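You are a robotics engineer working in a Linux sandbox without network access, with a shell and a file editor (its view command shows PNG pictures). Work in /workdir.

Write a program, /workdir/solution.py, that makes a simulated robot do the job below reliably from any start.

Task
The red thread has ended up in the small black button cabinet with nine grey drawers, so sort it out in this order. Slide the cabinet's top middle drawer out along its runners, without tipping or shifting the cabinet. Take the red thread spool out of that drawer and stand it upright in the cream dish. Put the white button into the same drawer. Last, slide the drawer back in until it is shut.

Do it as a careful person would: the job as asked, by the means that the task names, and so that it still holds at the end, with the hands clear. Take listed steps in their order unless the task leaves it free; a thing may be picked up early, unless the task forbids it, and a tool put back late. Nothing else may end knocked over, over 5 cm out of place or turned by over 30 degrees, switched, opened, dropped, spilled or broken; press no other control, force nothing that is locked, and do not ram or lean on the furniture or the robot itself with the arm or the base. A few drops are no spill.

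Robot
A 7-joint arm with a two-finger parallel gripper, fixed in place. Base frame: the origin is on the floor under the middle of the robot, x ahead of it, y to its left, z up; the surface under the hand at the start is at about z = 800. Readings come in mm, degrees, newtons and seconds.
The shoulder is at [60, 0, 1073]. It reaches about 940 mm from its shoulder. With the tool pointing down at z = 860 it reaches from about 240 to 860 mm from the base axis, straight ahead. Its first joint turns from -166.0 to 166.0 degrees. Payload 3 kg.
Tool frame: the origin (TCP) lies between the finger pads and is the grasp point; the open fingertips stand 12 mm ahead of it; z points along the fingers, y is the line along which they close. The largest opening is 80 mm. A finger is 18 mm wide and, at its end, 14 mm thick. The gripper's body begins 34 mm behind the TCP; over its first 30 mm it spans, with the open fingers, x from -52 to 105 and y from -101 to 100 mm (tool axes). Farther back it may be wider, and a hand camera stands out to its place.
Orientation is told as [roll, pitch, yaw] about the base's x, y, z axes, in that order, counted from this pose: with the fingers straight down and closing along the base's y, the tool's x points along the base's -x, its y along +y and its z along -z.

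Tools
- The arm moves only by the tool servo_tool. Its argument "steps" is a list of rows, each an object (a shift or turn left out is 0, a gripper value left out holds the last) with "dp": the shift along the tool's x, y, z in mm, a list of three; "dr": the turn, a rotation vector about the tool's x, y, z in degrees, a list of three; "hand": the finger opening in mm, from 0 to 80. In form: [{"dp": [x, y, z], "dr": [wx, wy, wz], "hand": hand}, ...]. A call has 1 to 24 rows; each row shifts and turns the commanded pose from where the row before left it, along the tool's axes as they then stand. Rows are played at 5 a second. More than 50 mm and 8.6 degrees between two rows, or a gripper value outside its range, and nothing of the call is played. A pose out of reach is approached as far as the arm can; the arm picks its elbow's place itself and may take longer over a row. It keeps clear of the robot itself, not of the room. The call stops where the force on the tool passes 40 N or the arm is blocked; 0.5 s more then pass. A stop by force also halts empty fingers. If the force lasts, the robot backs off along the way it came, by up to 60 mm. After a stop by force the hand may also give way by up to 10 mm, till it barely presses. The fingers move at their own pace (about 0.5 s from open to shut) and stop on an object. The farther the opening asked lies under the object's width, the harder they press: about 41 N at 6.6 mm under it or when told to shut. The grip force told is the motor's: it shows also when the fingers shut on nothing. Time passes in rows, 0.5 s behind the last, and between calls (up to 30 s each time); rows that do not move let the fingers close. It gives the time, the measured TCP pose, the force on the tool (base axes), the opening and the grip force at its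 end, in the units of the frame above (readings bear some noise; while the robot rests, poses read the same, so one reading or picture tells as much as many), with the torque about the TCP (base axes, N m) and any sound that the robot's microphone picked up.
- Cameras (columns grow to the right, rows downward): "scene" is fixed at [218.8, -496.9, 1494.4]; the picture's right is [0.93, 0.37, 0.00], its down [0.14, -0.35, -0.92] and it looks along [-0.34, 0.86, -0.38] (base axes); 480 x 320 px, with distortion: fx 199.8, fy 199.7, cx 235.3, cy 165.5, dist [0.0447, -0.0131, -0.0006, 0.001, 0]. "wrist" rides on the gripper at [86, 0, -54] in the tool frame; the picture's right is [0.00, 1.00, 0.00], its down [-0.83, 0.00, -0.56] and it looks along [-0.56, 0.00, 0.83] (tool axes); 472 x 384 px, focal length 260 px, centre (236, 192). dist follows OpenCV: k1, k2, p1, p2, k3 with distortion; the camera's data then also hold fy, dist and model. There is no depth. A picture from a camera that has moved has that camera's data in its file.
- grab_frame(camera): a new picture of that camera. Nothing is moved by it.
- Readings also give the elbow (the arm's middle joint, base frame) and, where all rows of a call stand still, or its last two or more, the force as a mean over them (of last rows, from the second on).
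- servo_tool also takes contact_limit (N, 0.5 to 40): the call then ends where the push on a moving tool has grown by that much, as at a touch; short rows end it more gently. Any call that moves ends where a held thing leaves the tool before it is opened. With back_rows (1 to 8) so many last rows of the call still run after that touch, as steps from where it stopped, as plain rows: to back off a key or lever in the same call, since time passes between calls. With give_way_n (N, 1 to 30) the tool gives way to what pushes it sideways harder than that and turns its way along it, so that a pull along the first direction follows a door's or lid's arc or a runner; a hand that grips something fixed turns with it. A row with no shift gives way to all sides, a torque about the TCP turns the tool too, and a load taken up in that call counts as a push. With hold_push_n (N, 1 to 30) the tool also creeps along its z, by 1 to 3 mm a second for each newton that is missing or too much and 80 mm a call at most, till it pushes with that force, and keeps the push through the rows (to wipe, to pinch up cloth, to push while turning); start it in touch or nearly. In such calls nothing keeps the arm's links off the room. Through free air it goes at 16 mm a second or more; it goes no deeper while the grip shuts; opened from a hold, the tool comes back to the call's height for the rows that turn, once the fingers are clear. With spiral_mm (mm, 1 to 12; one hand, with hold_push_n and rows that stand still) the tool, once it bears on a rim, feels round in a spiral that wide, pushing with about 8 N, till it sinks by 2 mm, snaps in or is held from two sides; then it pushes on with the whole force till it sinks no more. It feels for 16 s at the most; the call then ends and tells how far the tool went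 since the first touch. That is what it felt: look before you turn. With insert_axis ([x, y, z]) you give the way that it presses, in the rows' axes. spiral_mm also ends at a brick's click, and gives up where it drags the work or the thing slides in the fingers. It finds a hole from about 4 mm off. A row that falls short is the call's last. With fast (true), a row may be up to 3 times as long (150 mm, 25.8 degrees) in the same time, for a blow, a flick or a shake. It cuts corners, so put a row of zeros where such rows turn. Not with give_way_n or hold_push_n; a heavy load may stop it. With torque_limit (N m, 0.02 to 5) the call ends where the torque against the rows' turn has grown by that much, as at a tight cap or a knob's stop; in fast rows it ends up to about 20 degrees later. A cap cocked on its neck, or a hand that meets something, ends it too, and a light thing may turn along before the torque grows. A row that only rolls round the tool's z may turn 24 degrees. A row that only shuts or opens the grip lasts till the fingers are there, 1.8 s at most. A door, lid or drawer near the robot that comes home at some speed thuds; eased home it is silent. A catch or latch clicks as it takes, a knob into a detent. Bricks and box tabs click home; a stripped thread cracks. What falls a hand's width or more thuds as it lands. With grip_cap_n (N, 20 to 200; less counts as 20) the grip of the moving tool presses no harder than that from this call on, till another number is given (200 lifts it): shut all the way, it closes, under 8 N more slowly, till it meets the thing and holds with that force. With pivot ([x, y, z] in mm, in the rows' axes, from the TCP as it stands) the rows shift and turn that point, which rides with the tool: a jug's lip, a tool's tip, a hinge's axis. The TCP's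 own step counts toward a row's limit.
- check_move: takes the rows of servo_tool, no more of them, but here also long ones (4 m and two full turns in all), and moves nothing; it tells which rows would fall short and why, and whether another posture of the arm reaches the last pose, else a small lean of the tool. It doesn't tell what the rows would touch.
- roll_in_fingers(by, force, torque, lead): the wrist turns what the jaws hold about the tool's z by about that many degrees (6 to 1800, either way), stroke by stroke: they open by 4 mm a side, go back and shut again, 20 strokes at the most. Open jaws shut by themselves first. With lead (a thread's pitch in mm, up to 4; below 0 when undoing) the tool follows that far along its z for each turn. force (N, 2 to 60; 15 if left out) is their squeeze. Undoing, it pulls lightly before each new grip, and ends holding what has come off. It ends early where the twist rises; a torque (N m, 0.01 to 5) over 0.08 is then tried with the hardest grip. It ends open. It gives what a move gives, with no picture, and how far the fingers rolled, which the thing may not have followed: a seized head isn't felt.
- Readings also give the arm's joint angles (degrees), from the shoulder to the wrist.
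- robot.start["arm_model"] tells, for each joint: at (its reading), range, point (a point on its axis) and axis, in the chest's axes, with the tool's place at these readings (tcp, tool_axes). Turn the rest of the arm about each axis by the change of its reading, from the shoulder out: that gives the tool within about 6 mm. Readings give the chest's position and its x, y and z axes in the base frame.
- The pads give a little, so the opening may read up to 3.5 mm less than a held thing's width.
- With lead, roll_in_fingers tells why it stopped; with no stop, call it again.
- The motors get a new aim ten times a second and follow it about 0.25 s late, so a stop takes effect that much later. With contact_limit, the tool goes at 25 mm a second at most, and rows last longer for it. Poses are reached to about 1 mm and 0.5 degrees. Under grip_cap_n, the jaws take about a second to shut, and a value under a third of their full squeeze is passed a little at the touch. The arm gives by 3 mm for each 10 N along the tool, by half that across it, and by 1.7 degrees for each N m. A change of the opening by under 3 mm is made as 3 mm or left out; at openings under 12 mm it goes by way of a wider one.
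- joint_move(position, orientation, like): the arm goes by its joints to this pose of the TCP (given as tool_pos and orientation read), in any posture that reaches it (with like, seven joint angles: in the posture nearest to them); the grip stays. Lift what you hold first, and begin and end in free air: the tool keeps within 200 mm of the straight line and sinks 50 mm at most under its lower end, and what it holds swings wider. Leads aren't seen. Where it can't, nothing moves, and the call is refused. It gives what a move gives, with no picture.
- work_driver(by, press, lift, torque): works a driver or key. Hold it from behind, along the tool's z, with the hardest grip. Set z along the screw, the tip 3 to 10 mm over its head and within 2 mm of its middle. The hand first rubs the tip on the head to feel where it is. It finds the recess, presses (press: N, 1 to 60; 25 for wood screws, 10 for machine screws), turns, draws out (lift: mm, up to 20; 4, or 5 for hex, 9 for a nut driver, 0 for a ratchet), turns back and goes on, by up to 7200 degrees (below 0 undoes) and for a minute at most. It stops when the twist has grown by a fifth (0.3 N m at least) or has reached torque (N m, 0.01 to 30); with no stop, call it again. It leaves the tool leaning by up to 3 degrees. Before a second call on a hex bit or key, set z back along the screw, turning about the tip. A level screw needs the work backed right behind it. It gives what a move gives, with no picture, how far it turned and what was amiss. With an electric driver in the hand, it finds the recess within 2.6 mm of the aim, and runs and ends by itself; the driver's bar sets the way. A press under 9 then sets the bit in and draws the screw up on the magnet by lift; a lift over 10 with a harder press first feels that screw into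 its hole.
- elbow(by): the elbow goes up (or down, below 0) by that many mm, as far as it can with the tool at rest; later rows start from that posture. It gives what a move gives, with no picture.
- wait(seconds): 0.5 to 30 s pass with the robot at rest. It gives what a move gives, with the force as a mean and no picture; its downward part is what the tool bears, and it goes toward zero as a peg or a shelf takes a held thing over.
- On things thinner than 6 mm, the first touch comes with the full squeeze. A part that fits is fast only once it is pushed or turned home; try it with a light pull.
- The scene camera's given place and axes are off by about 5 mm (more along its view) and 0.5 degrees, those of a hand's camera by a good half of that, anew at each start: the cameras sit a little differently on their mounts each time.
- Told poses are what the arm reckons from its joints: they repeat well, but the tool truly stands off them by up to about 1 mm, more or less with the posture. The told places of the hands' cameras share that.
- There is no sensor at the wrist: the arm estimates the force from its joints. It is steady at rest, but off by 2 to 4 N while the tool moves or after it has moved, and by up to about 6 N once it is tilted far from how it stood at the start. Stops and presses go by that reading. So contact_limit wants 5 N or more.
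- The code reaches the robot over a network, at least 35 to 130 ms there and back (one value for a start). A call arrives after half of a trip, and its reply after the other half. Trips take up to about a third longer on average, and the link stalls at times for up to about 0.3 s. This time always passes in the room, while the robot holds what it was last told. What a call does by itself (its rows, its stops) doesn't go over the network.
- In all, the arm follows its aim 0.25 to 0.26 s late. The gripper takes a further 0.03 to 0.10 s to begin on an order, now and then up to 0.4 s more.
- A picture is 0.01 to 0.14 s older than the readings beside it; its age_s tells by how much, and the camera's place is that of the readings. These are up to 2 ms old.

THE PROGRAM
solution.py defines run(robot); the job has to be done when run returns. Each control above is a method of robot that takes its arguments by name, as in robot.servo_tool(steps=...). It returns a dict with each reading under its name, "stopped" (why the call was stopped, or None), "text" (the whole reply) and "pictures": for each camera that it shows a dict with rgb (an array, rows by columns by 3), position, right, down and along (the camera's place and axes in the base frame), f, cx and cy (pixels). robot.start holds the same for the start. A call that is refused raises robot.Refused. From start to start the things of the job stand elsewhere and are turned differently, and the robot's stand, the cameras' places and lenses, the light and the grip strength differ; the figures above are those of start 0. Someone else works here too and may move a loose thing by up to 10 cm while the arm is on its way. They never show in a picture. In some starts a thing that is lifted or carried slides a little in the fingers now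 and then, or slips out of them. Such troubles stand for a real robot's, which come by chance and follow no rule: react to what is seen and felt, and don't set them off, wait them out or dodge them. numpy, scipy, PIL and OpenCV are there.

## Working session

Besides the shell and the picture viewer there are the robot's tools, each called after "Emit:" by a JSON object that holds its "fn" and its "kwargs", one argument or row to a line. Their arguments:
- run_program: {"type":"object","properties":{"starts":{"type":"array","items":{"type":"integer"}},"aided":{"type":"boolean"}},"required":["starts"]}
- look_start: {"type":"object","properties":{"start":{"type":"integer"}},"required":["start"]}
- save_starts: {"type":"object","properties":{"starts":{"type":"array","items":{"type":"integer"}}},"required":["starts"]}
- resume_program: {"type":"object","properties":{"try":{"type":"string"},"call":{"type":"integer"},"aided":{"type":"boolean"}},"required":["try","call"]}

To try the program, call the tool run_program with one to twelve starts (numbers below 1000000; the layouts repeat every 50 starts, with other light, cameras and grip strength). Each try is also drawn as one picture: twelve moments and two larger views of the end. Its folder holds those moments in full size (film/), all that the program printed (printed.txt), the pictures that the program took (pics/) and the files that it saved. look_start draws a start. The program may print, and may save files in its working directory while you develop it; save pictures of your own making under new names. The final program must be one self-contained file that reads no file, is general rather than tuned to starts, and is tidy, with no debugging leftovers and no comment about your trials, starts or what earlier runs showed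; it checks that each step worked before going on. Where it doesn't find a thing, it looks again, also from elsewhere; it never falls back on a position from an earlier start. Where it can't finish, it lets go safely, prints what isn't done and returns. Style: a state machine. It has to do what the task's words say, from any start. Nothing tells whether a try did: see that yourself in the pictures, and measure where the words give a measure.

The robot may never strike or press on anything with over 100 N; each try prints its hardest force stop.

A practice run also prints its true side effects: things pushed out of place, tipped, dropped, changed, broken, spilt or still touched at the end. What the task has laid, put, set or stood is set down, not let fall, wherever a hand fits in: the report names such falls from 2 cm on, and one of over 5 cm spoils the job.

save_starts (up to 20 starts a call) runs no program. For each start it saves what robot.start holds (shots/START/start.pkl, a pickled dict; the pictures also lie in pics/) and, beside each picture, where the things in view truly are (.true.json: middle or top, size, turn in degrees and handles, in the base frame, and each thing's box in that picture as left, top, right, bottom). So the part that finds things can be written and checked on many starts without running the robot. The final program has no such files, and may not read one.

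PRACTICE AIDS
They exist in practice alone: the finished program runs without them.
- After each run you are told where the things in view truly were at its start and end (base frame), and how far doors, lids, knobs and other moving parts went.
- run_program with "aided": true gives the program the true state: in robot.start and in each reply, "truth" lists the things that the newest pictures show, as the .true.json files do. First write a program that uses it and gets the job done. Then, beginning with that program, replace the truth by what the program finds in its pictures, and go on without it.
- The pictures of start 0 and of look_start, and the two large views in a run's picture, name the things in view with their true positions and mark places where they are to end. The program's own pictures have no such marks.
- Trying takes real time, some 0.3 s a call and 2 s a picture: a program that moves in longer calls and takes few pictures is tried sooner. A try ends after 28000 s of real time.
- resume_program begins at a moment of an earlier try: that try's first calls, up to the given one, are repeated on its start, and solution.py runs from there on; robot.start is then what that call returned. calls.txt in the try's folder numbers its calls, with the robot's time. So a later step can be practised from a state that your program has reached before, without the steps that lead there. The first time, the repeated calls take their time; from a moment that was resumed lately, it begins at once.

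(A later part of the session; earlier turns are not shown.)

View /workdir/runs/042_start185/film.png

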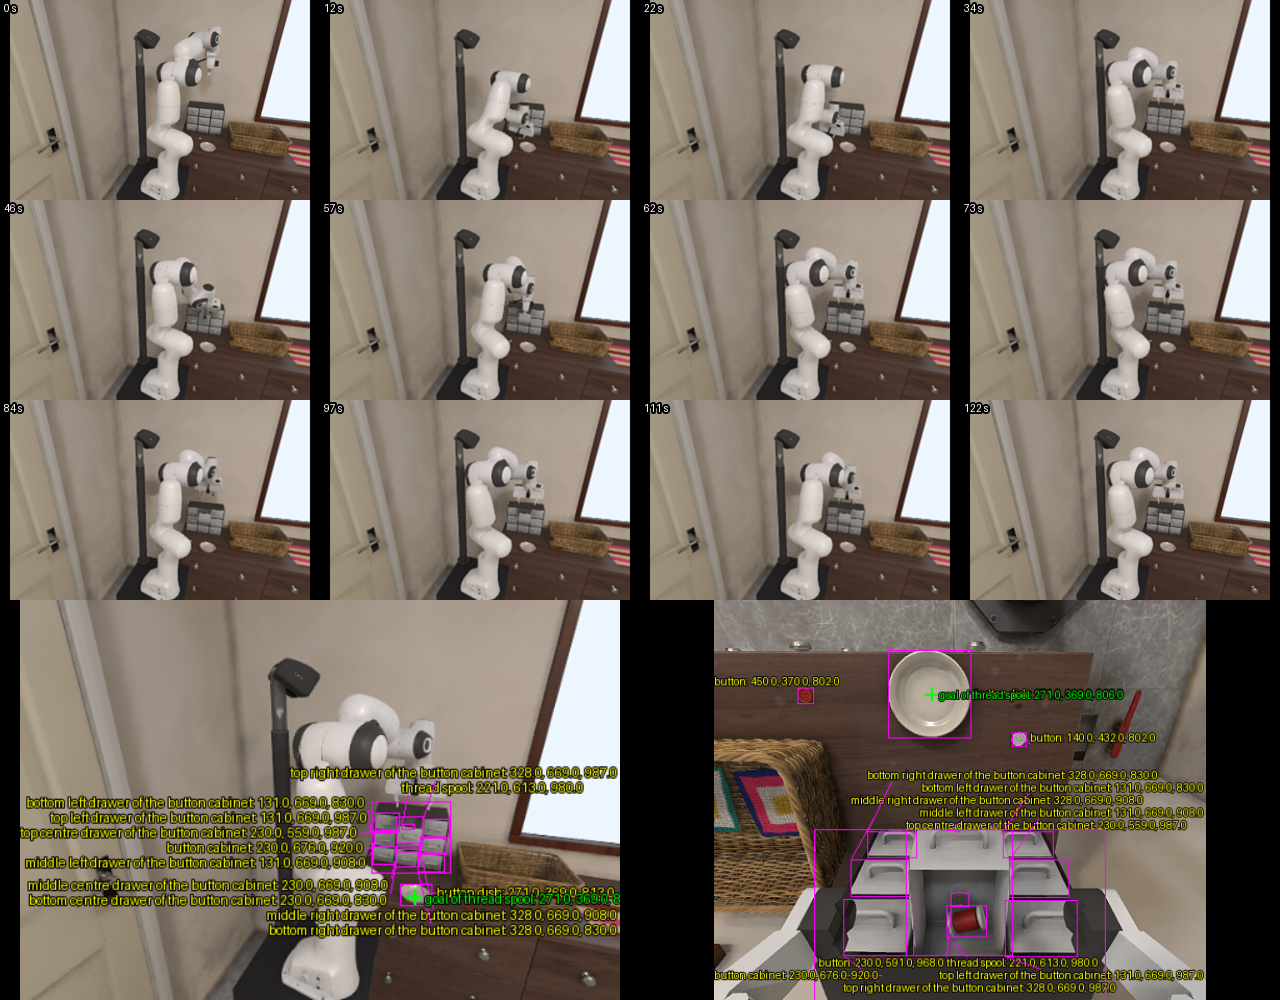

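```bash
cd /workdir; cat dev/b.sh; wc solution.py dev/src/*.py; cat dev/src/f_job.py
```

```text
#!/bin/bash
cd /workdir/dev/src; cat [a-g]_*.py $1 > /workdir/solution.py; python3 -m py_compile /workdir/solution.py
  1486   8599  75726 solution.py
   103    468   3441 dev/src/a_base.py
   189   1169   9507 dev/src/b_vision.py
   175   1155   9505 dev/src/c_things.py
   145    838   7546 dev/src/d_arm.py
   192   1289  10904 dev/src/e_plan.py
   617   3380  31042 dev/src/f_job.py
    65    300   3781 dev/src/hooks.py
    15    122   1270 dev/src/res.py
    10     29    334 dev/src/sab.py
    23     80    967 dev/src/sab2.py
  3020  17429 154023 total
# ---------------------------------------------------------------- the job

# Where the hand looks from: its place in the cabinet's axes, its heading from straight on, its tilt.
OVERVIEW, DRAWER_VIEW = ((0, -185, 350), 0, -8), ((0, -45, 310), 0, 0)
VIEWPOINTS = (OVERVIEW, DRAWER_VIEW, ((-110, -190, 300), -25, -5), ((130, -190, 300), 20, -5), ((0, -20, 370), 0, 10))
SHUT, AJAR, OPEN = 1.5, 44.0, 110.0
DEEPEST = 199.7  # the lowest that the tool gets in the drawer, with the hand's body just over its walls
PAD_MIDDLE = vec(0, 0, 3.5)


class Trouble(Exception):
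    """A step has not worked."""


def require(condition, trouble):
    if not condition:
        raise Trouble(trouble)


def stands(spool):
    return spool is not None and spool.axis[2] > 0.9


def standing_hold(spool):
    """The hold at which a spool, given in tool axes, stands upright."""
    return Hold(tilt_of(-spool.axis), spool.centre)


def lying_grips(spool, tilts=(30, -45), reach=(SPOOL_HEIGHT - FLANGE) / 2):
    """Poses that grip a lying spool this far from its middle; by default they lean out over a flange."""
    poses = []
    for tilt, end in itertools.product(tilts, (spool.axis, -spool.axis)):
        tool = aim(bearing(-end if tilt > 0 else end), tilt)
        poses.append(Pose(spool.centre + reach * end + 3 * EZ - tool @ PAD_MIDDLE, tool))
    return poses


def button_holds(sideways):
    """A leaning hand takes the button with the pads' lowest corners."""
    tilts = (0, 15, 20, 24, 28, 31, -15, -30)
    return [Hold(tilt, vec(6.5 * np.sign(tilt), y, 10.3)) for tilt in tilts for y in sideways]


def pressing_holds(sideways):
    """Holds at which the pads' lowest edge lies on the button, across its middle or somewhat short of that."""
    return [Hold(tilt, vec(9 * np.sign(tilt), y, 12) + vec(short, 0, -BUTTON_HEIGHT / 2) @ aim(0, tilt))
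            for short in (0, 4, 7) for tilt in (0, 15, 24, 29, 33, -20) for y in sideways]


class Job:
    """A state machine: each state is a method that does one step and returns the next state."""

    def __init__(self, robot):
        self.arm, self.setbacks = Arm(robot), (Trouble, robot.Refused)
        self.scene = None
        self.held_spool = None     # the spool in tool axes, while it is held
        self.held_button = None    # the hold on the button, while it is held
        self.spool_astray = False  # whether the spool may be outside the drawer
        self.button_inside = False
        self.trail = []            # the poses by which the hand has come since the last survey
        self.visits, self.troubles = Counter(), Counter()

    def run(self):
        state = self.find_cabinet
        while state is not None:
            self.visits[state] += 1
            if self.visits[state] > (50 if state in (self.survey, self.choose_step) else 8):
                print("Stopping, as the steps do not lead on.")
                state = self.give_up
            try:
                state = state()
            except self.setbacks as why:
                state = self.after_trouble(str(why))

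    def after_trouble(self, trouble):
        """The next state after a step that did not work: a new look at things, unless this keeps happening."""
        self.troubles[trouble] += 1
        if self.troubles[trouble] > 3:
            print(f"Stopping, as {trouble}.")
            return self.give_up
        return self.survey if self.scene else self.find_cabinet

    # ---- what is known

    @property
    def cabinet(self):
        return self.scene.cabinet

    def drawer_is_out(self):
        return self.scene.drawer > AJAR + 10

    def spool_in_drawer(self):
        if self.scene.spool is None:
            return False
        x, _, z = self.cabinet.local(self.scene.spool.centre)
        return abs(x) < FRONT_HALF_WIDTH and DRAWER_FLOOR < z < DRAWER_RIM

    def spool_in_dish(self):
        spool, dish = self.scene.spool, self.scene.dish
        return stands(spool) and dish is not None and np.linalg.norm(spool.centre - UPRIGHT - dish) < DISH_FLAT - 6

    def load(self):
        if self.held_spool is not None:
            return spool_outline(self.held_spool)
        return NOTHING if self.held_button is None else self.held_button.point + skin((-11, -11, -5), (11, 11, 5))

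    def holds_something(self):
        """Feels whether the load is still between the fingers, and forgets it if not."""
        if not 10 < self.arm.opening < 32:
            self.held_spool = self.held_button = None
        return self.held_spool is not None or self.held_button is not None

    # ---- looking

    def look(self):
        """A new view, and whether it shows the cabinet, whose place is then brought up to date."""
        view = self.arm.look()
        if self.holds_something():
            view = view.without(view.tcp + self.load() @ view.tool.T)
        cabinet, share = fit_cabinet(view, self.cabinet, self.scene.drawer, (8, 8, 4, 3), (6, 4, 2))
        if share > 0.65:
            self.scene.cabinet = cabinet
        return view, share > 0.65

    def on_surface(self, view):
        return view.without(*map(self.cabinet.corners, self.scene.furniture()))

    def see_dish(self, view, around, reach):
        rise = vec(0, 0, DISH_HEIGHT - 2 - DISH_FLOOR)
        around = vec(*around[:2], self.cabinet.foot[2] + DISH_FLOOR)
        rim = find_disc(self.on_surface(view), around + rise, reach, DISH_RADIUS, 5, 0.15)
        return None if rim is None else rim - rise

    def on_bare_surface(self, view):
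        others = [] if self.scene.spool is None else [spool_outline(self.scene.spool)]
        others += [] if self.scene.dish is None else [self.scene.dish + DISH_OUTLINE]
        return self.on_surface(view).without(*others)

    def see_button(self, view, around, reach):
        around = vec(*around[:2], self.cabinet.foot[2] + BUTTON_HEIGHT / 2)
        button = find_disc(self.on_bare_surface(view), around, reach, BUTTON_RADIUS, 3.5, 0.3)
        return button if button is not None and self.scene.is_over_top(button) else None

    def aim_at_button(self, pose):
        """The pose, set right by a look from the stand-off unless another thing hides the button from there."""
        view, button = self.look()[0], self.scene.button
        if self.on_bare_surface(view).shows(button + disc_edge(BUTTON_RADIUS)[None, :, 0]).mean() < 0.7:
            return pose
        seen = self.see_button(view, button, 20)
        require(seen is not None and np.linalg.norm(seen - button) < 7, "the button has moved")
        trust = 0.5 if tilt_of(-EZ @ pose.tool) > 10 else 1.0  # a leaning hand sees it at a grazing angle
        return Pose(pose.point + trust * (seen - button), pose.tool)

    def see_button_inside(self, view):
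        middle = self.cabinet.world((0, -self.scene.drawer / 2, DRAWER_FLOOR + BUTTON_HEIGHT / 2))
        return find_disc(view, middle, 58, BUTTON_RADIUS, 1.5, 0.1) is not None

    def see_spool(self, view):
        """Looks for the spool in the drawer, in the dish, on the surface and on the cabinet, in turn."""
        scene, world, spools = self.scene, self.cabinet.world, []
        if self.drawer_is_out():
            spools = find_spools(view, Floor(world((0, -scene.drawer / 2, DRAWER_FLOOR)), 55))
        if self.spool_astray:
            low = self.on_surface(view)
            if scene.dish is not None:
                spools = spools or find_spools(low, Floor(scene.dish, DISH_RADIUS - 10))
            spools = spools or [spool for spool in find_spools(low, Floor(world((0, -140, 0)), 340))
                                if scene.is_over_top(spool.centre)]
            spools = spools or find_spools(view, Floor(world((0, CABINET_DEPTH / 2, CABINET_HEIGHT)), CABINET_HALF))
        return spools[0] if spools else None

    def see_spool_in_drawer(self):
        """The standing spool's place in the cabinet's axes, from where the hand is."""
        self.scene.spool = self.see_spool(self.look()[0])
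        require(self.spool_in_drawer() and stands(self.scene.spool), "the spool does not stand in the drawer")
        return self.cabinet.local(self.scene.spool.centre)

    def see_missing_things(self, view, over_drawer):
        """Looks in a view for the loose things whose places are wanted. Gives the names of those still missing."""
        scene, middle = self.scene, self.cabinet.world((0, -140, 0))
        wants_spool = self.held_spool is None and (self.spool_astray or self.drawer_is_out())
        if scene.dish is None:
            scene.dish = self.see_dish(view, middle, 260)
        if scene.spool is None and wants_spool:
            scene.spool = self.see_spool(view)
        if scene.button is None and self.held_button is None:
            scene.button = self.see_button(view, middle, 290)
            if over_drawer and self.drawer_is_out() and self.visits[self.pick_button]:
                self.button_inside = self.see_button_inside(view)
        wanted = {"dish": True, "spool": wants_spool, "button": self.held_button is None and not self.button_inside}
        return [name for name in wanted if wanted[name] and getattr(scene, name) is None]

    # ---- planning

    def planner(self, opening, load=None, **changes):
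        return Planner(self.arm, replace(self.scene, **changes), opening, self.load() if load is None else load)

    def viewpoint(self, point, heading, tilt):
        return Pose(self.cabinet.world(point), aim(self.cabinet.facing + heading, tilt))

    def free_spots(self, near):
        """Bare spots of the surface, away from its edge and from all things, the nearest first."""
        spots = self.scene.spots[self.scene.spots[:, 3] > 38, :3]
        if self.scene.dish is not None:
            spots = spots[np.linalg.norm(spots - self.scene.dish, axis=1) > DISH_RADIUS + 35]
        return spots[np.argsort(np.linalg.norm(spots - near, axis=1))]

    def dish_landing(self, held, needs):
        middle, facing = self.scene.dish + UPRIGHT, self.cabinet.facing
        places = [middle] + [middle + turn("z", facing + angle) @ (10, 0, 0) for angle in (180, 135, 225, 90, 270)]
        planner = self.planner(40, spool_outline(held), spool=None)
        return planner.landing(planner.poses([standing_hold(held)], places), needs)

    def button_landing(self, button, needs=NEEDS, **changes):
        """The opening, the pose and the way for taking the button, if need be off the fingers' middle; or None."""
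        for opening, sideways in ((34, (0,)), (60, (-13, 13)), (80, (-24, 24))):
            planner = self.planner(opening, NOTHING, button=None, **changes)
            landing = planner.landing(planner.poses(button_holds(sideways), [button]), needs)
            if landing:
                return opening, *landing
        return None

    def button_stays_in_reach(self):
        """Whether the hand will get at the button with the drawer out and the spool in the dish."""
        spool = Spool(self.scene.dish + UPRIGHT, EZ)
        return bool(self.button_landing(self.scene.button, NEEDS[:1], drawer=OPEN + 2, spool=spool))

    def button_slides(self):
        """Free ways over the surface, the shortest first, at whose ends the button is easy to take."""
        scene = self.scene
        for length, angle in itertools.product((20, 45, 80), (0, 30, -30, 60, -60, 85, -85, 120, -120, 180)):
            slide = turn("z", self.cabinet.facing + angle) @ (-length, 0, 0)
            way = scene.button + np.outer(np.linspace(0, 1, 9), slide)
            to_dish = np.linalg.norm(way - scene.dish, axis=1)
            if (to_dish.min() >= min(to_dish[0], DISH_RADIUS + BUTTON_RADIUS) and scene.is_over_top(way[-1], 20)
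                    and self.cabinet.local(way[-1])[1] < -40 and self.button_landing(way[-1], NEEDS[1:2])):
                yield slide

    # ---- moving

    def follow(self, way, opening=None):
        """Goes along the way; the fingers close at its start or open at its end."""
        widens = opening is not None and opening > self.arm.opening + 2
        for pose in way:
            self.trail.append(self.arm.pose)
            require(self.arm.go(*pose, opening=None if widens else opening), "the arm was stopped on its way")
        if widens:
            self.arm.grip(opening)

    def travel(self, goal, opening):
        """Goes to a pose in the open, if need be going back first or by a new posture. An empty hand opens so far."""
        opening = None if self.holds_something() else opening
        planner = self.planner(max(opening or 0, self.arm.opening))
        way = planner.best_way(goal)
        while way is None and self.retrace(planner):
            way = planner.best_way(goal)
        if way is None:
            self.rise(planner)
            self.arm.swing(self.viewpoint(*OVERVIEW))
            way = planner.best_way(goal)
        require(way, "the hand found no way")
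        self.follow(way, opening)

    def retrace(self, planner):
        """Takes the hand one leg back along its trail. False if that has ended or is barred."""
        while self.trail:
            way = [self.arm.pose, self.trail.pop()]
            if np.linalg.norm(way[0].point - way[1].point) > 15:
                return planner.is_clear(way, lambda _: NEEDS[-1]) and planner.can_follow(way) and self.arm.go(*way[1])
        return False

    def rise(self, planner):
        """Brings the hand up into the open; where it is hemmed in, it first feels its way back along the fingers."""
        for attempt in range(6):
            ways = planner.ways_up()
            if not ways:
                self.arm.feel(backed(self.arm.pose, 30).point)
            elif all(self.arm.go(*pose, step=20) for pose in ways[attempt % len(ways)]):
                return
        raise Trouble("the hand found no way up")

    def close_in(self, pose, slack):
        """Feels its way in from the stand-off, and goes out again if it is stopped more than this short."""
        self.follow([backed(pose, 24 + slack)])
        if not self.arm.feel(pose.point) and np.linalg.norm(self.arm.actual.point - pose.point) > slack:
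            self.arm.go(*backed(pose, STAND_OFF), step=20)
            raise Trouble("the fingers met something on their way in")

    def touch_down(self, pose):
        """Goes in from the stand-off and creeps down till it touches. Gives how far over the pose that was."""
        self.follow([backed(pose._replace(point=pose.point + 8 * EZ), 25)])
        for height, step in ((8, 10), (4, 2), (-13, 0.7)):
< truncated lines 308-348 >
...ft(max(way - 7, 0) * inward - 3.5 * EZ, step=4.5):
            self.arm.shift(min(way, 7) * inward, step=0.35)
        self.scene.drawer = max(to, 0)
        self.let_go(68)

    def grip_spool(self, pose, way, opening, axis):
        """Goes along the way, sees that the spool is still there and lifts it; the axis is to point up later."""
        spool = self.scene.spool
        self.follow(way, opening)
        view = self.arm.look()
        require(SpoolPatch(view, redness(view), spool.centre).agreement(spool) > 0.5, "the spool has moved")
        self.close_in(pose, 11)
        if not 12 < self.arm.grip(0) < 30:
            self.let_go(opening)
            raise Trouble("the spool was not gripped")
        point, tool = self.arm.actual
        self.held_spool, self.scene.spool = Spool((spool.centre - point) @ tool, axis @ tool), None
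        self.back_out()
        require(self.holds_something(), "the spool slipped out")

    def release_spool(self):
        point, tool = self.arm.actual
        self.scene.spool = Spool(point + tool @ self.held_spool.centre, tool @ self.held_spool.axis)
        self.let_go(40)

    # ---- states

    def find_cabinet(self):
        outward = np.clip(bearing(self.arm.actual.point), -60, 60)
        for azimuth, heading in ((outward, 25), (outward, 70), (outward, -25), (60, 30), (0, 0), (-60, -30)):
            point = turn("z", azimuth) @ vec(430, 0, SURFACE_GUESS + 490)
            self.arm.swing_round(Pose(point, aim(azimuth + heading, 0)))
            found = search_cabinet(self.arm.look())
            if found:
                self.scene = Scene(*found)
                return self.survey
        raise Trouble("the cabinet was not found")

    def survey(self):
        """Finds all things anew, from further viewpoints while one is missing."""
        scene, drawer = self.scene, None
        for viewpoint in VIEWPOINTS:
            self.travel(self.viewpoint(*viewpoint), 80)
            if viewpoint is OVERVIEW and abs(self.arm.joints[2]) > 45:
                self.arm.swing(self.arm.pose)
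            view, sees_cabinet = self.look()
            if viewpoint is OVERVIEW:
                if not sees_cabinet:
                    return self.find_cabinet
                self.trail.clear()
                scene.dish = scene.button = scene.spool = None
                scene.outline, scene.spots, baskets = map_surface(view, self.cabinet)
                scene.baskets = baskets or scene.baskets
            measured = measure_drawer(view, self.cabinet) if drawer is None or viewpoint is DRAWER_VIEW else None
            if measured is not None:
                drawer = scene.drawer = measured
            missing = ["drawer"] * (drawer is None) + self.see_missing_things(view, viewpoint is DRAWER_VIEW)
            if not missing:
                return self.choose_step
        self.spool_astray |= "spool" in missing
        raise Trouble(f"the {missing[0]} was not found")

    def choose_step(self):
        scene, is_open = self.scene, self.scene.drawer > OPEN - 12
        if self.held_spool is not None:
            return self.stand_spool
        if self.held_button is not None:
            return self.put_button if self.spool_in_dish() and is_open else self.park_button
        if scene.spool is not None and not self.spool_in_drawer() and not self.spool_in_dish():
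            return self.pick_spool if stands(scene.spool) else self.pick_lying_spool
        if self.spool_in_dish() and self.button_inside:
            return self.shut_drawer if scene.drawer > SHUT else self.finish
        if not is_open:
            if not self.button_inside and self.visits[self.park_button] < 3 and not self.button_stays_in_reach():
                return self.pick_button
            return self.pull_drawer if scene.drawer < AJAR - 8 else self.spread_drawer
        if self.spool_in_dish():
            return self.pick_button
        return self.take_spool if abs(self.cabinet.local(scene.spool.centre)[0]) < 6 else self.centre_spool

    def pull_drawer(self):
        """Draws the drawer ajar by its handle, bearing down on it so that the light cabinet stays put."""
        self.grip_handle()
        self.arm.shift(-4 * EZ)
        self.arm.shift((self.scene.drawer - AJAR) * self.cabinet.axes[:, 1], step=9)
        before, self.scene.drawer = self.cabinet.foot, AJAR
        self.let_go(68)
        require(self.look()[1] and np.linalg.norm(self.cabinet.foot - before) < 5, "the cabinet came along")
        return self.spread_drawer

    def spread_drawer(self):
        """Opens the fingers between the cabinet's face and the drawer's front, which can't tip or drag the cabinet."""
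        world, tool = self.cabinet.world, aim(self.cabinet.facing - 90, 0)
        middle = max((DRAWER_WALL - self.scene.drawer) / 2, -21)
        self.travel(Pose(world((0, middle, 275)), tool), 0)
        require(self.arm.feel(world((0, middle, 236))), "the fingers did not get into the drawer")
        openings = np.linspace(0, OPEN - 34, 21)
        self.arm.play([Pose(world((0, -16.5 - opening / 2, 236)), tool) for opening in openings], openings)
        self.scene.drawer = self.arm.opening + 34
        self.let_go(max(self.arm.opening - 8, 0))
        return self.survey

    def centre_spool(self):
        """Slides the spool to the drawer's middle under the fingertips, as no finger fits between it and a wall."""
        self.travel(self.viewpoint(*DRAWER_VIEW), 80)
        spool, drawer = self.see_spool_in_drawer(), self.scene.drawer
        way = (vec(0, -drawer / 2, 0) - spool) * (1, 1, 0)
        x, y, _ = np.clip(spool - 4 * unit(way), (-19.5, 15.5 - drawer, 0), (19.5, -13, 0))
        pose = Pose(self.cabinet.world((x, y, DRAWER_FLOOR + SPOOL_HEIGHT + 12)), aim(self.cabinet.facing, 0))
        self.travel(backed(pose, STAND_OFF), 0)
        require(self.slide_under_fingertip(pose, self.cabinet.axes @ way), "the fingertips missed the spool")
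        self.scene.spool = Spool(self.cabinet.world(spool + way), EZ)
        return self.take_spool

    def take_spool(self):
        """Takes the spool out of the drawer from straight above, by its waist."""
        y = np.clip(self.cabinet.local(self.scene.spool.centre)[1], 50 - self.scene.drawer, -40)
        self.travel(self.viewpoint((0, y, 265), 0, 0), 36)
        x, y, _ = self.see_spool_in_drawer()
        if abs(x) > 3 or y > -36:
            return self.centre_spool
        world, tool, x = self.cabinet.world, aim(self.cabinet.facing, 0), np.clip(x, -1, 1)
        self.follow([Pose(world((x, y, 240)), tool)])
        if self.arm.feel(world((x, y, 219))):
            self.arm.grip(31)
            self.arm.feel(world((x, y, DEEPEST)), step=4)
        if self.cabinet.local(self.arm.actual.point)[2] < DEEPEST + 10 and 12 < self.arm.grip(0) < 30:
            self.held_spool = Spool((self.scene.spool.centre - self.arm.actual.point) @ tool * (1, 0, 1), -EZ)
            self.scene.spool, self.spool_astray = None, True
        self.arm.go(world((x, y, 290)), step=15)
        require(self.holds_something(), "the spool did not come out of the drawer")
        return self.stand_spool

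    def stand_spool(self):
        """Stands the held spool in the dish; where this grip doesn't allow that, it is put down for a new one."""
        tilt = abs(standing_hold(self.held_spool).tilt)
        landing = tilt < 70 and self.dish_landing(self.held_spool, NEEDS if 8 < tilt < 40 else NEEDS[:2])
        if not landing:
            return self.park_spool
        pose, way = landing
        self.follow(way)
        dish = self.see_dish(self.look()[0], self.scene.dish, 130)
        require(self.held_spool is not None, "the spool slipped out")
        require(dish is not None and np.linalg.norm(dish - self.scene.dish) < 7, "the dish has moved")
        missed = "the spool did not meet the floor of the dish"
        if not -4 < self.touch_down(pose) < 6 and self.troubles[missed] < 2:
            self.back_out()
            raise Trouble(missed)
        require(self.holds_something(), "the spool slipped out")
        self.release_spool()
        return self.survey

    def park_spool(self):
        """Stands the held spool on a bare spot, or lays it there if the hand can't lean so far."""
        planner, hold = self.planner(40), standing_hold(self.held_spool)
        spots = self.free_spots(self.cabinet.world((0, -205, 0)))
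        landing = abs(hold.tilt) < 70 and planner.landing(planner.poses([hold], spots + UPRIGHT))
        if not landing and abs(hold.tilt) > 40:
            poses = planner.poses([hold._replace(tilt=hold.tilt - 90 * np.sign(hold.tilt))], spots + SPOOL_RADIUS * EZ)
            along_face = [pose for pose in poses if abs(pose.tool[:, 1] @ self.cabinet.axes[:, 1]) > 0.99]
            landing = planner.landing(along_face) or planner.landing(poses)
        require(landing, "there is no place to put the spool down")
        self.follow(landing[1])
        self.touch_down(landing[0])
        require(self.holds_something(), "the spool slipped out")
        self.release_spool()
        if abs(hold.tilt) > 8:
            return self.survey
        self.scene.spool = self.see_spool(self.arm.look())
        require(stands(self.scene.spool), "the spool does not stand where it was put")
        return self.pick_spool

    def pick_spool(self):
        """Takes the standing spool with the hand leaning as much as the way into the dish needs."""
        planner = self.planner(44, spool=None)
        for need, tilt in itertools.product(NEEDS, (0, 15, 25, 35)):
            up = EZ @ aim(0, tilt)
            held = Spool(PAD_MIDDLE - 1.5 * up, up)
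            if self.dish_landing(held, [need]):
                landing = planner.landing(planner.poses([standing_hold(held)], [self.scene.spool.centre]))
                if landing:
                    self.grip_spool(*landing, 44, EZ)
                    return self.stand_spool
        return self.make_room

    def pick_lying_spool(self):
        """Takes a fallen spool so that a quarter turn stands it up, or else by its waist, to lay it elsewhere."""
        spool, planner = self.scene.spool, self.planner(37, spool=None)
        landing = planner.landing(lying_grips(spool)) or planner.landing(lying_grips(spool, (0, 15, -15), 0.1))
        if landing is None:
            return self.make_room
        pose, way = landing
        self.grip_spool(pose, way, 37, spool.axis * np.sign((pose.point - spool.centre) @ spool.axis))
        return self.stand_spool

    def make_room(self):
        """Eases the drawer back, part way at first, where it bars the way to a thing below it."""
        require(self.scene.drawer > 10, "the hand does not fit in where it is needed")
        self.push_drawer(AJAR if self.drawer_is_out() else 4)
        return self.survey

    def slide_button(self):
        """Slides the button out under a fingertip from a place where the fingers can't get round it."""
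        options = []
        for opening, sideways in ((0, (0, -12, 12)), (80, (-47, 47))):
            planner = self.planner(opening, NOTHING, button=None)
            poses = planner.poses(pressing_holds(sideways), [self.scene.button])
            options.append((opening, planner, [pose for pose in poses if planner.may_land(pose, NEEDS[-1])]))
        for slide in self.button_slides() if any(poses for _, _, poses in options) else ():
            for opening, planner, poses in options:
                landing = planner.landing([pose for pose in poses if planner.may_slide(pose, slide)])
                if landing:
                    self.follow(landing[1], opening)
                    require(self.slide_under_fingertip(self.aim_at_button(landing[0]), slide),
                            "the fingertip missed the button")
                    return self.survey
        return self.make_room

    def pick_button(self):
        landing = self.button_landing(self.scene.button)
        if landing is None:
            return self.make_room if self.drawer_is_out() else self.slide_button
        button, (opening, pose, way) = self.scene.button, landing
        self.follow(way, opening)
        if self.touch_down(self.aim_at_button(pose)) > 5:
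            self.back_out()
            raise Trouble("the fingers did not get down to the button")
        self.arm.shift(0.5 * EZ)
        if not 17 < self.arm.grip(0) < 24:
            self.let_go(opening)
            raise Trouble("the button was not gripped")
        self.held_button = Hold(tilt_of(-EZ @ pose.tool), (button - pose.point) @ pose.tool * (1, 0, 1))
        self.scene.button = None
        self.back_out()
        require(self.holds_something(), "the button slipped out")
        return self.choose_step

    def park_button(self):
        """Puts the button on a bare spot that the open drawer will leave in reach."""
        planner, later = self.planner(34), self.planner(34, NOTHING, drawer=OPEN + 2)
        spots = [spot + BUTTON_HEIGHT / 2 * EZ for spot in self.free_spots(self.arm.pose.point)
                 if later.room(Pose(spot + 12 * EZ, aim(self.cabinet.facing, 0)), landing=True) > NEEDS[0] + 2]
        landing = planner.landing(planner.poses([self.held_button], spots))
        require(landing, "there is no place to put the button down")
        self.follow(landing[1])
        self.touch_down(landing[0])
        self.let_go(34)
        return self.survey

    def put_button(self):
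        """Lets the button go as deep in the drawer as the hand reaches."""
        world, y = self.cabinet.world, 46 - self.scene.drawer
        self.travel(self.viewpoint((0, y, 275), 0, 0), None)
        self.follow([self.viewpoint((0, y, 225), 0, 0)])
        if self.arm.feel(world((0, y, DEEPEST + 4))):
            self.arm.feel(world((0, y, DEEPEST - 4)), step=2)
        self.let_go(27)
        return self.survey

    def shut_drawer(self):
        self.push_drawer(-1.5)
        return self.survey

    def finish(self):
        print("Done: the spool stands in the dish, the white button is in the drawer, and the drawer is shut.")

    def give_up(self):
        """Puts down what is held, withdraws the hand and tells what is left to do."""
        if self.scene is None:
            print("Not done: the whole job.")
            return
        with suppress(*self.setbacks):
            if self.holds_something():
                put_down = self.park_spool if self.held_button is None else self.park_button
                put_down()
        with suppress(*self.setbacks):
            self.travel(self.viewpoint(*OVERVIEW), 80)
        steps = (("standing the spool in the dish", self.spool_in_dish()),
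                 ("putting the white button into the drawer", self.button_inside),
                 ("shutting the drawer", self.scene.drawer <= SHUT))
        print("Not done, or not seen to be done: " + ", ".join(step for step, done in steps if not done) + ".")


def run(robot):
    Job(robot).run()
```

```bash
cd /workdir; cat dev/src/hooks.py; cat runs/042_start185/log.txt | head -80; ls runs | tail -20
```

```text
# ======== development hooks ========
import pickle as _pk, builtins as _bi, time as _tm
def dbg(*a):
    with open('log.txt','a') as f: _bi.print(*[np.round(x,1).tolist() if isinstance(x,np.ndarray) else (round(x,2) if isinstance(x,float) else x) for x in a],file=f)
def _truth(T):
    o=[]
    for t in T or []:
        n=t['name']
        if n=='button cabinet' and 'centre' in t: o.append(f"cab{t['centre']}y{t['yaw']}t{t['tilt']}")
        elif 'top centre' in n and 'now' in t: o.append(f"d={t['now']}")
        elif n=='thread spool' and 'centre' in t: o.append(f"spool{t['centre']}t{t['tilt']}")
        elif 'dish' in n and 'centre' in t: o.append(f"dish{t['centre']}")
        elif 'button' in n and 'centre' in t and 'cabinet' not in n: o.append(f"{n}{t['centre']}")
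    return ' '.join(o).replace('.0,',',').replace('.0]',']')
class _Spy:
    def __init__(s,robot):
        s.r=robot; s.start=robot.start; s.Refused=robot.Refused; s.last=robot.start; s.rec=[]; s.n=0; s.state='start'
        s.keep('start',{},s.start)
    def keep(s,name,kw,rep):
        if 'tool_pos' in rep: s.last=rep
        d={k:s.last.get(k) for k in ('t','tool_pos','orientation','contact_force','torque','opening','joint angles','elbow')}
        d.update(call=s.n,name=name,kw=kw,stopped=rep.get('stopped'),truth=rep.get('truth'),text=rep.get('text'),state=s.state)
        pics=rep.get('pictures') or {}
        if 'wrist' in pics: d['picture']=pics['wrist']
        if name=='start': d.update({k:rep.get(k) for k in ('arm_model','chest position','chest axes')})
        with open('rec.pkl','ab') as f: _pk.dump(d,f)
        if name not in('start','grab_frame'):
            txt=rep.get('text') or ''
            snd=[l[:80] for l in txt.split('\n') if 'sound' in l or 'heard' in l or 'out of reach' in l]
            dbg('  #%d'%s.n,name[:5],d['t'],d['tool_pos'],[round(a) for a in d['orientation']],'F',d['contact_force'],'op',d['opening'],'q',[round(a) for a in d['joint angles']],(d['stopped'] or '')[:90],*snd)
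        elif name=='grab_frame':
            held=[]
            if 10<d['opening']<32:
                R=turn('xyz',d['orientation'])@FINGERS_DOWN
                for t in rep.get('truth') or []:
                    if 'centre' in t and np.linalg.norm(np.array(t['centre'])-d['tool_pos'])<40: held+=['HELD',t['name'],(np.array(t['centre'])-d['tool_pos'])@R,t.get('tilt')]
            dbg('  #%d'%s.n,'picture',_truth(rep.get('truth')),*held)
    def __getattr__(s,name):
        def f(**kw):
            rep=getattr(s.r,name)(**kw); s.n+=1; s.keep(name,kw,rep); return rep
        return f
def _wrap(name):
    f=getattr(Job,name)
    def g(self,*a):
        self.arm.robot.state=name; t0=_tm.process_time()
        if name!='choose_step': dbg('STATE',name)
        try: r=f(self,*a)
        except Exception as e:
            dbg('TROUBLE',name,repr(e)); raise
        sc=self.scene
        if name in('survey',) and sc:
            L=lambda p: None if p is None else sc.cabinet.local(p)
            dbg('  SEEN cab',sc.cabinet.place,'d',float(sc.drawer),'dish',sc.dish,L(sc.dish),'button',sc.button,L(sc.button),'spool',*(sc.spool or [None]),'baskets',[np.round(b).tolist() for b in sc.baskets])
        if _tm.process_time()-t0>4: dbg('  cpu',name,_tm.process_time()-t0)
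        return r
    g.__name__=name; setattr(Job,name,g)
for _n in 'find_cabinet survey choose_step pull_drawer spread_drawer centre_spool take_spool stand_spool park_spool pick_spool pick_lying_spool make_room slide_button pick_button park_button put_button shut_drawer give_up'.split():
    if hasattr(Job,_n): _wrap(_n)
_run=run
def run(robot):
    try: _run(_Spy(robot))
    except Exception:
        import traceback; dbg(traceback.format_exc()); print('CRASH',traceback.format_exc()[-600:])
  #1 picture 
STATE find_cabinet
  #2 joint 3.0 [214.6, 372.2, 1290.1] [0, 0, 85] F [-1.0, 0.9, 0.7] op 80.0 q [66, -26, 1, 113, 1, 93, -18] 
  #3 picture 
STATE survey
  #4 servo 6.3 [230.3, 407.6, 1150.6] [0, 8, 90] F [-1.4, 1.4, 0.9] op 80.0 q [65, -16, 3, 123, -2, 81, -22] 
  #5 picture 
  SEEN cab [229.4, 593.4, 800.6, 0.1] d 0.0 dish [270.9, 367.8, 807.1] [41.0, -225.7, 6.5] button [212.6, 498.7, 802.6] [-17.0, -94.6, 2.0] spool None baskets [[[186.0, -162.0, -22.0], [372.0, 130.0, 135.0]]]
STATE pick_button
  #6 servo 9.2 [213.1, 498.5, 873.5] [0, 0, 75] F [-0.1, 0.9, 0.3] op 34.7 q [68, 14, 5, 133, -2, 33, -1] 
  #7 picture 
  #8 servo 10.1 [212.4, 500.2, 845.1] [0, 0, 75] F [-0.3, 0.1, 1.3] op 34.7 q [68, 18, 5, 133, -3, 29, 0] 
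  #9 servo 11.7 [212.6, 500.5, 819.6] [0, 0, 75] F [-1.3, 1.0, 1.3] op 34.7 q [68, 22, 4, 132, -4, 26, 1] 
  #10 servo 12.7 [212.6, 500.5, 816.4] [0, 0, 75] F [0.6, -0.6, 1.6] op 34.7 q [68, 22, 4, 132, -4, 26, 1] 
  #11 servo 15.2 [212.6, 500.7, 812.3] [0, 0, 75] F [-0.4, -0.2, 2.3] op 34.7 q [68, 23, 4, 132, -4, 25, 1] stopped in row 9: the force on the tool changed by as much as was asked; the commanded pos
  #12 servo 16.6 [212.6, 500.7, 812.3] [0, 0, 75] F [-0.5, -0.2, 2.1] op 34.7 q [68, 23, 4, 132, -4, 25, 1] stopped in row 4: the force on the tool changed by as much as was asked; the commanded pos
  #13 servo 17.3 [212.7, 500.8, 812.3] [0, 0, 75] F [-0.4, 0.3, 1.7] op 34.6 q [68, 23, 4, 132, -4, 25, 1] 
  #14 servo 18.3 [212.7, 500.8, 812.3] [0, 0, 75] F [-0.5, 0.3, 1.7] op 20.2 q [68, 23, 4, 132, -4, 25, 1] 
  #15 servo 19.1 [212.7, 500.2, 818.9] [0, 0, 75] F [0.1, 1.9, -1.0] op 20.2 q [68, 22, 4, 132, -4, 26, 1] 
  #16 servo 20.3 [212.5, 500.3, 873.8] [0, 0, 75] F [-0.4, 1.5, 0.9] op 20.2 q [67, 14, 6, 133, -3, 33, 0] 
STATE park_button
  #17 servo 21.6 [139.9, 432.1, 872.4] [0, 0, 80] F [-0.6, 1.7, 1.1] op 20.2 q [69, 4, 10, 149, -1, 27, 0] 
  #18 servo 22.4 [139.9, 433.0, 846.5] [0, 0, 80] F [0.4, 1.1, 0.5] op 20.2 q [69, 8, 10, 149, -4, 23, 2] 
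  #19 servo 24.0 [140.0, 432.4, 821.1] [0, 0, 80] F [-1.0, 0.9, 1.6] op 20.2 q [70, 12, 9, 148, -6, 19, 4] 
  #20 servo 24.9 [139.9, 432.2, 817.4] [0, 0, 80] F [-0.4, 1.4, 1.1] op 20.2 q [70, 13, 9, 148, -6, 19, 4] 
  #21 servo 27.4 [140.1, 432.6, 812.4] [0, 0, 80] F [-1.0, -0.1, 3.2] op 20.2 q [70, 14, 8, 148, -7, 18, 4] stopped in row 9: the force on the tool changed by as much as was asked; the commanded pos
  #22 servo 28.8 [140.1, 432.7, 812.4] [0, 0, 80] F [-0.7, -0.3, 3.4] op 20.2 q [70, 14, 8, 148, -7, 18, 4] stopped in row 4: the force on the tool changed by as much as was asked; the commanded pos
  #23 servo 29.7 [140.1, 432.8, 812.4] [0, 0, 80] F [-0.6, -0.4, 2.9] op 34.2 q [70, 14, 8, 148, -7, 18, 4] 
  #24 servo 30.9 [140.2, 431.8, 872.4] [0, 0, 80] F [-1.6, 1.4, -0.6] op 34.2 q [68, 4, 11, 149, -2, 27, 0] 
STATE survey
  #25 servo 32.9 [229.7, 408.2, 1150.7] [0, 8, 90] F [-1.0, 0.9, 0.7] op 34.2 q [61, -17, 6, 123, -1, 80, -22] 
  #26 servo 34.1 [229.8, 408.4, 1150.4] [0, 8, 90] F [-0.5, 1.2, 1.3] op 80.0 q [61, -16, 6, 123, -1, 80, -22] 
  #27 picture 
  SEEN cab [229.3, 593.6, 800.8, 0.1] d 0.21 dish [270.9, 367.9, 807.3] [41.0, -225.7, 6.5] button [140.1, 430.4, 802.8] [-89.6, -162.9, 2.0] spool None baskets [[[188.0, -162.0, -22.0], [372.0, 132.0, 135.0]]]
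STATE pull_drawer
  #28 servo 36.2 [229.4, 543.1, 1054.2] [0, -35, 90] F [-0.4, 0.3, -0.8] op 68.0 q [74, -5, 0, 138, 37, 15, -48] 
  #29 picture 
  #30 servo 37.3 [229.7, 562.2, 1025.6] [0, -35, 90] F [2.2, 0.9, 1.4] op 68.0 q [75, 1, 1, 136, 42, 12, -53] 
  #31 servo 39.0 [229.7, 577.8, 1002.7] [0, -35, 90] F [-1.0, 1.3, 1.9] op 68.0 q [75, 6, 2, 133, 46, 10, -57] 
  #32 servo 40.6 [229.8, 577.5, 1002.6] [0, -35, 90] F [-1.1, 1.2, 2.0] op 54.6 q [75, 6, 2, 133, 47, 10, -57] 
  #33 servo 41.4 [229.8, 577.5, 1002.6] [0, -35, 90] F [0.3, -3.4, 8.7] op 54.6 q [75, 6, 3, 133, 48, 10, -58] 
  #34 servo 43.0 [229.5, 535.7, 1002.4] [0, -35, 90] F [-0.6, 4.6, 6.9] op 54.6 q [73, 0, 4, 139, 53, 10, -64] 
  #35 servo 44.4 [229.5, 535.6, 1002.3] [0, -35, 90] F [-0.2, 1.6, 0.1] op 68.5 q [73, 0, 4, 140, 53, 10, -64] 
  #36 servo 45.7 [229.6, 499.3, 1047.4] [0, -35, 90] F [-0.5, 2.3, 0.6] op 68.5 q [70, -11, 4, 146, 41, 15, -54] 
  #37 picture 
STATE spread_drawer
  #38 servo 49.0 [228.8, 573.7, 1075.9] [0, 0, 0] F [-0.6, 0.4, 0.4] op 0.0 q [51, 9, 24, 107, -4, 65, 76] 
  #39 servo 51.1 [228.8, 574.2, 1037.2] [0, 0, 0] F [-0.1, 1.6, 0.6] op 0.0 q [51, 11, 24, 110, -6, 60, 77] 
  #40 servo 55.9 [228.5, 541.4, 1036.5] [0, 0, 0] F [-0.2, 4.5, 0.3] op 75.7 q [49, 6, 24, 117, -2, 58, 74] 
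  #41 servo 56.9 [228.9, 540.6, 1036.6] [0, 0, 0] F [0.3, 1.8, 0.3] op 67.5 q [49, 6, 24, 117, -2, 58, 74] 
  #42 servo 58.1 [229.5, 540.5, 1097.0] [0, 0, 0] F [-0.9, 0.9, -0.2] op 67.5 q [48, 2, 24, 112, -1, 66, 73] 
STATE survey
  #43 servo 61.1 [230.4, 410.0, 1150.8] [0, 8, 91] F [0.1, 1.7, 0.0] op 67.5 q [52, -17, 14, 123, 1, 80, -25] 
  #44 servo 62.1 [230.5, 409.7, 1150.8] [0, 8, 90] F [-0.1, 2.1, 0.2] op 79.5 q [52, -17, 14, 123, 1, 80, -25] 
  #45 picture 
  SEEN cab [229.0, 594.3, 800.7, 0.2] d 109.67 dish [271.1, 367.8, 807.2] [41.4, -226.6, 6.5] button [140.1, 430.5, 802.7] [-89.4, -163.6, 2.0] spool [229.4, 555.8, 988.9] [0.0, 0.0, 1.0] baskets [[[186.0, -167.0, -22.0], [372.0, 132.0, 135.0]]]
STATE take_spool
  #46 servo 63.9 [228.2, 553.9, 1064.5] [0, 0, 90] F [0.2, 0.4, -0.4] op 35.8 q [54, 6, 20, 112, -2, 62, -16] 
  #47 picture 
  #48 servo 64.8 [230.2, 557.7, 1042.0] [0, 0, 90] F [0.5, 0.8, 1.6] op 35.8 q [54, 8, 20, 113, -3, 59, -14] 
  #49 servo 66.3 [230.1, 557.4, 1020.4] [0, 0, 90] F [-0.4, 1.9, 2.9] op 35.8 q [54, 9, 20, 115, -4, 56, -14] 
  #50 servo 67.2 [230.1, 557.4, 1020.5] [0, 0, 90] F [-0.4, 1.9, 3.0] op 30.9 q [54, 9, 20, 115, -4, 56, -14] 
  #51 servo 68.8 [229.9, 557.6, 1000.6] [0, 0, 90] F [-1.3, 1.1, 2.0] op 30.9 q [54, 11, 20, 116, -5, 54, -14] 
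  #52 servo 69.8 [229.9, 557.6, 1000.8] [0, 0, 90] F [-1.2, 1.0, 2.2] op 28.0 q [54, 11, 20, 116, -5, 54, -14] 
  #53 servo 71.8 [230.5, 556.6, 1090.7] [0, 0, 90] F [0.1, 0.1, 0.7] op 0.0 q [53, 5, 21, 109, -2, 66, -15] stopped in row 7: the held thing left the tool; the commanded pose is now the measured one
TROUBLE take_spool Trouble('the spool did not come out of the drawer')
STATE survey
  #54 servo 73.1 [228.9, 410.1, 1150.3] [0, 8, 90] F [-0.9, 1.6, 0.6] op 0.0 q [50, -17, 17, 123, 2, 80, -25] 
  #55 servo 74.3 [228.9, 410.3, 1150.8] [0, 8, 90] F [-1.0, 1.6, 1.0] op 80.0 q [50, -17, 17, 123, 2, 80, -25] 
  #56 picture 
  #57 servo 76.2 [228.9, 550.4, 1110.7] [0, 0, 90] F [-1.5, 0.6, 1.3] op 80.0 q [51, 4, 22, 108, -2, 69, -16] 
  #58 picture 
  #59 servo 78.4 [120.5, 403.9, 1099.2] [0, 5, 65] F [-0.6, 0.6, 1.0] op 80.0 q [55, -25, 23, 137, 11, 71, 7] 
  #60 picture 
  #61 servo 81.3 [360.0, 406.8, 1100.5] [0, 5, 110] F [-1.3, 1.0, 1.4] op 80.0 q [48, -7, 7, 122, -4, 68, -54] 
  #62 picture 
  #63 servo 84.0 [230.2, 573.9, 1170.4] [0, -10, 90] F [-0.9, 1.8, 0.6] op 80.0 q [55, 0, 18, 106, 3, 64, -19] 
  #64 picture 
TROUBLE survey Trouble('the spool was not found')
STATE survey
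040_start227
040_start261
040_start280
041_start1
041_start11
041_start20
041_start22
041_start27
042_start176
042_start177
042_start178
042_start179
042_start180
042_start181
042_start182
042_start183
042_start184
042_start185
042_start186
042_start187
```

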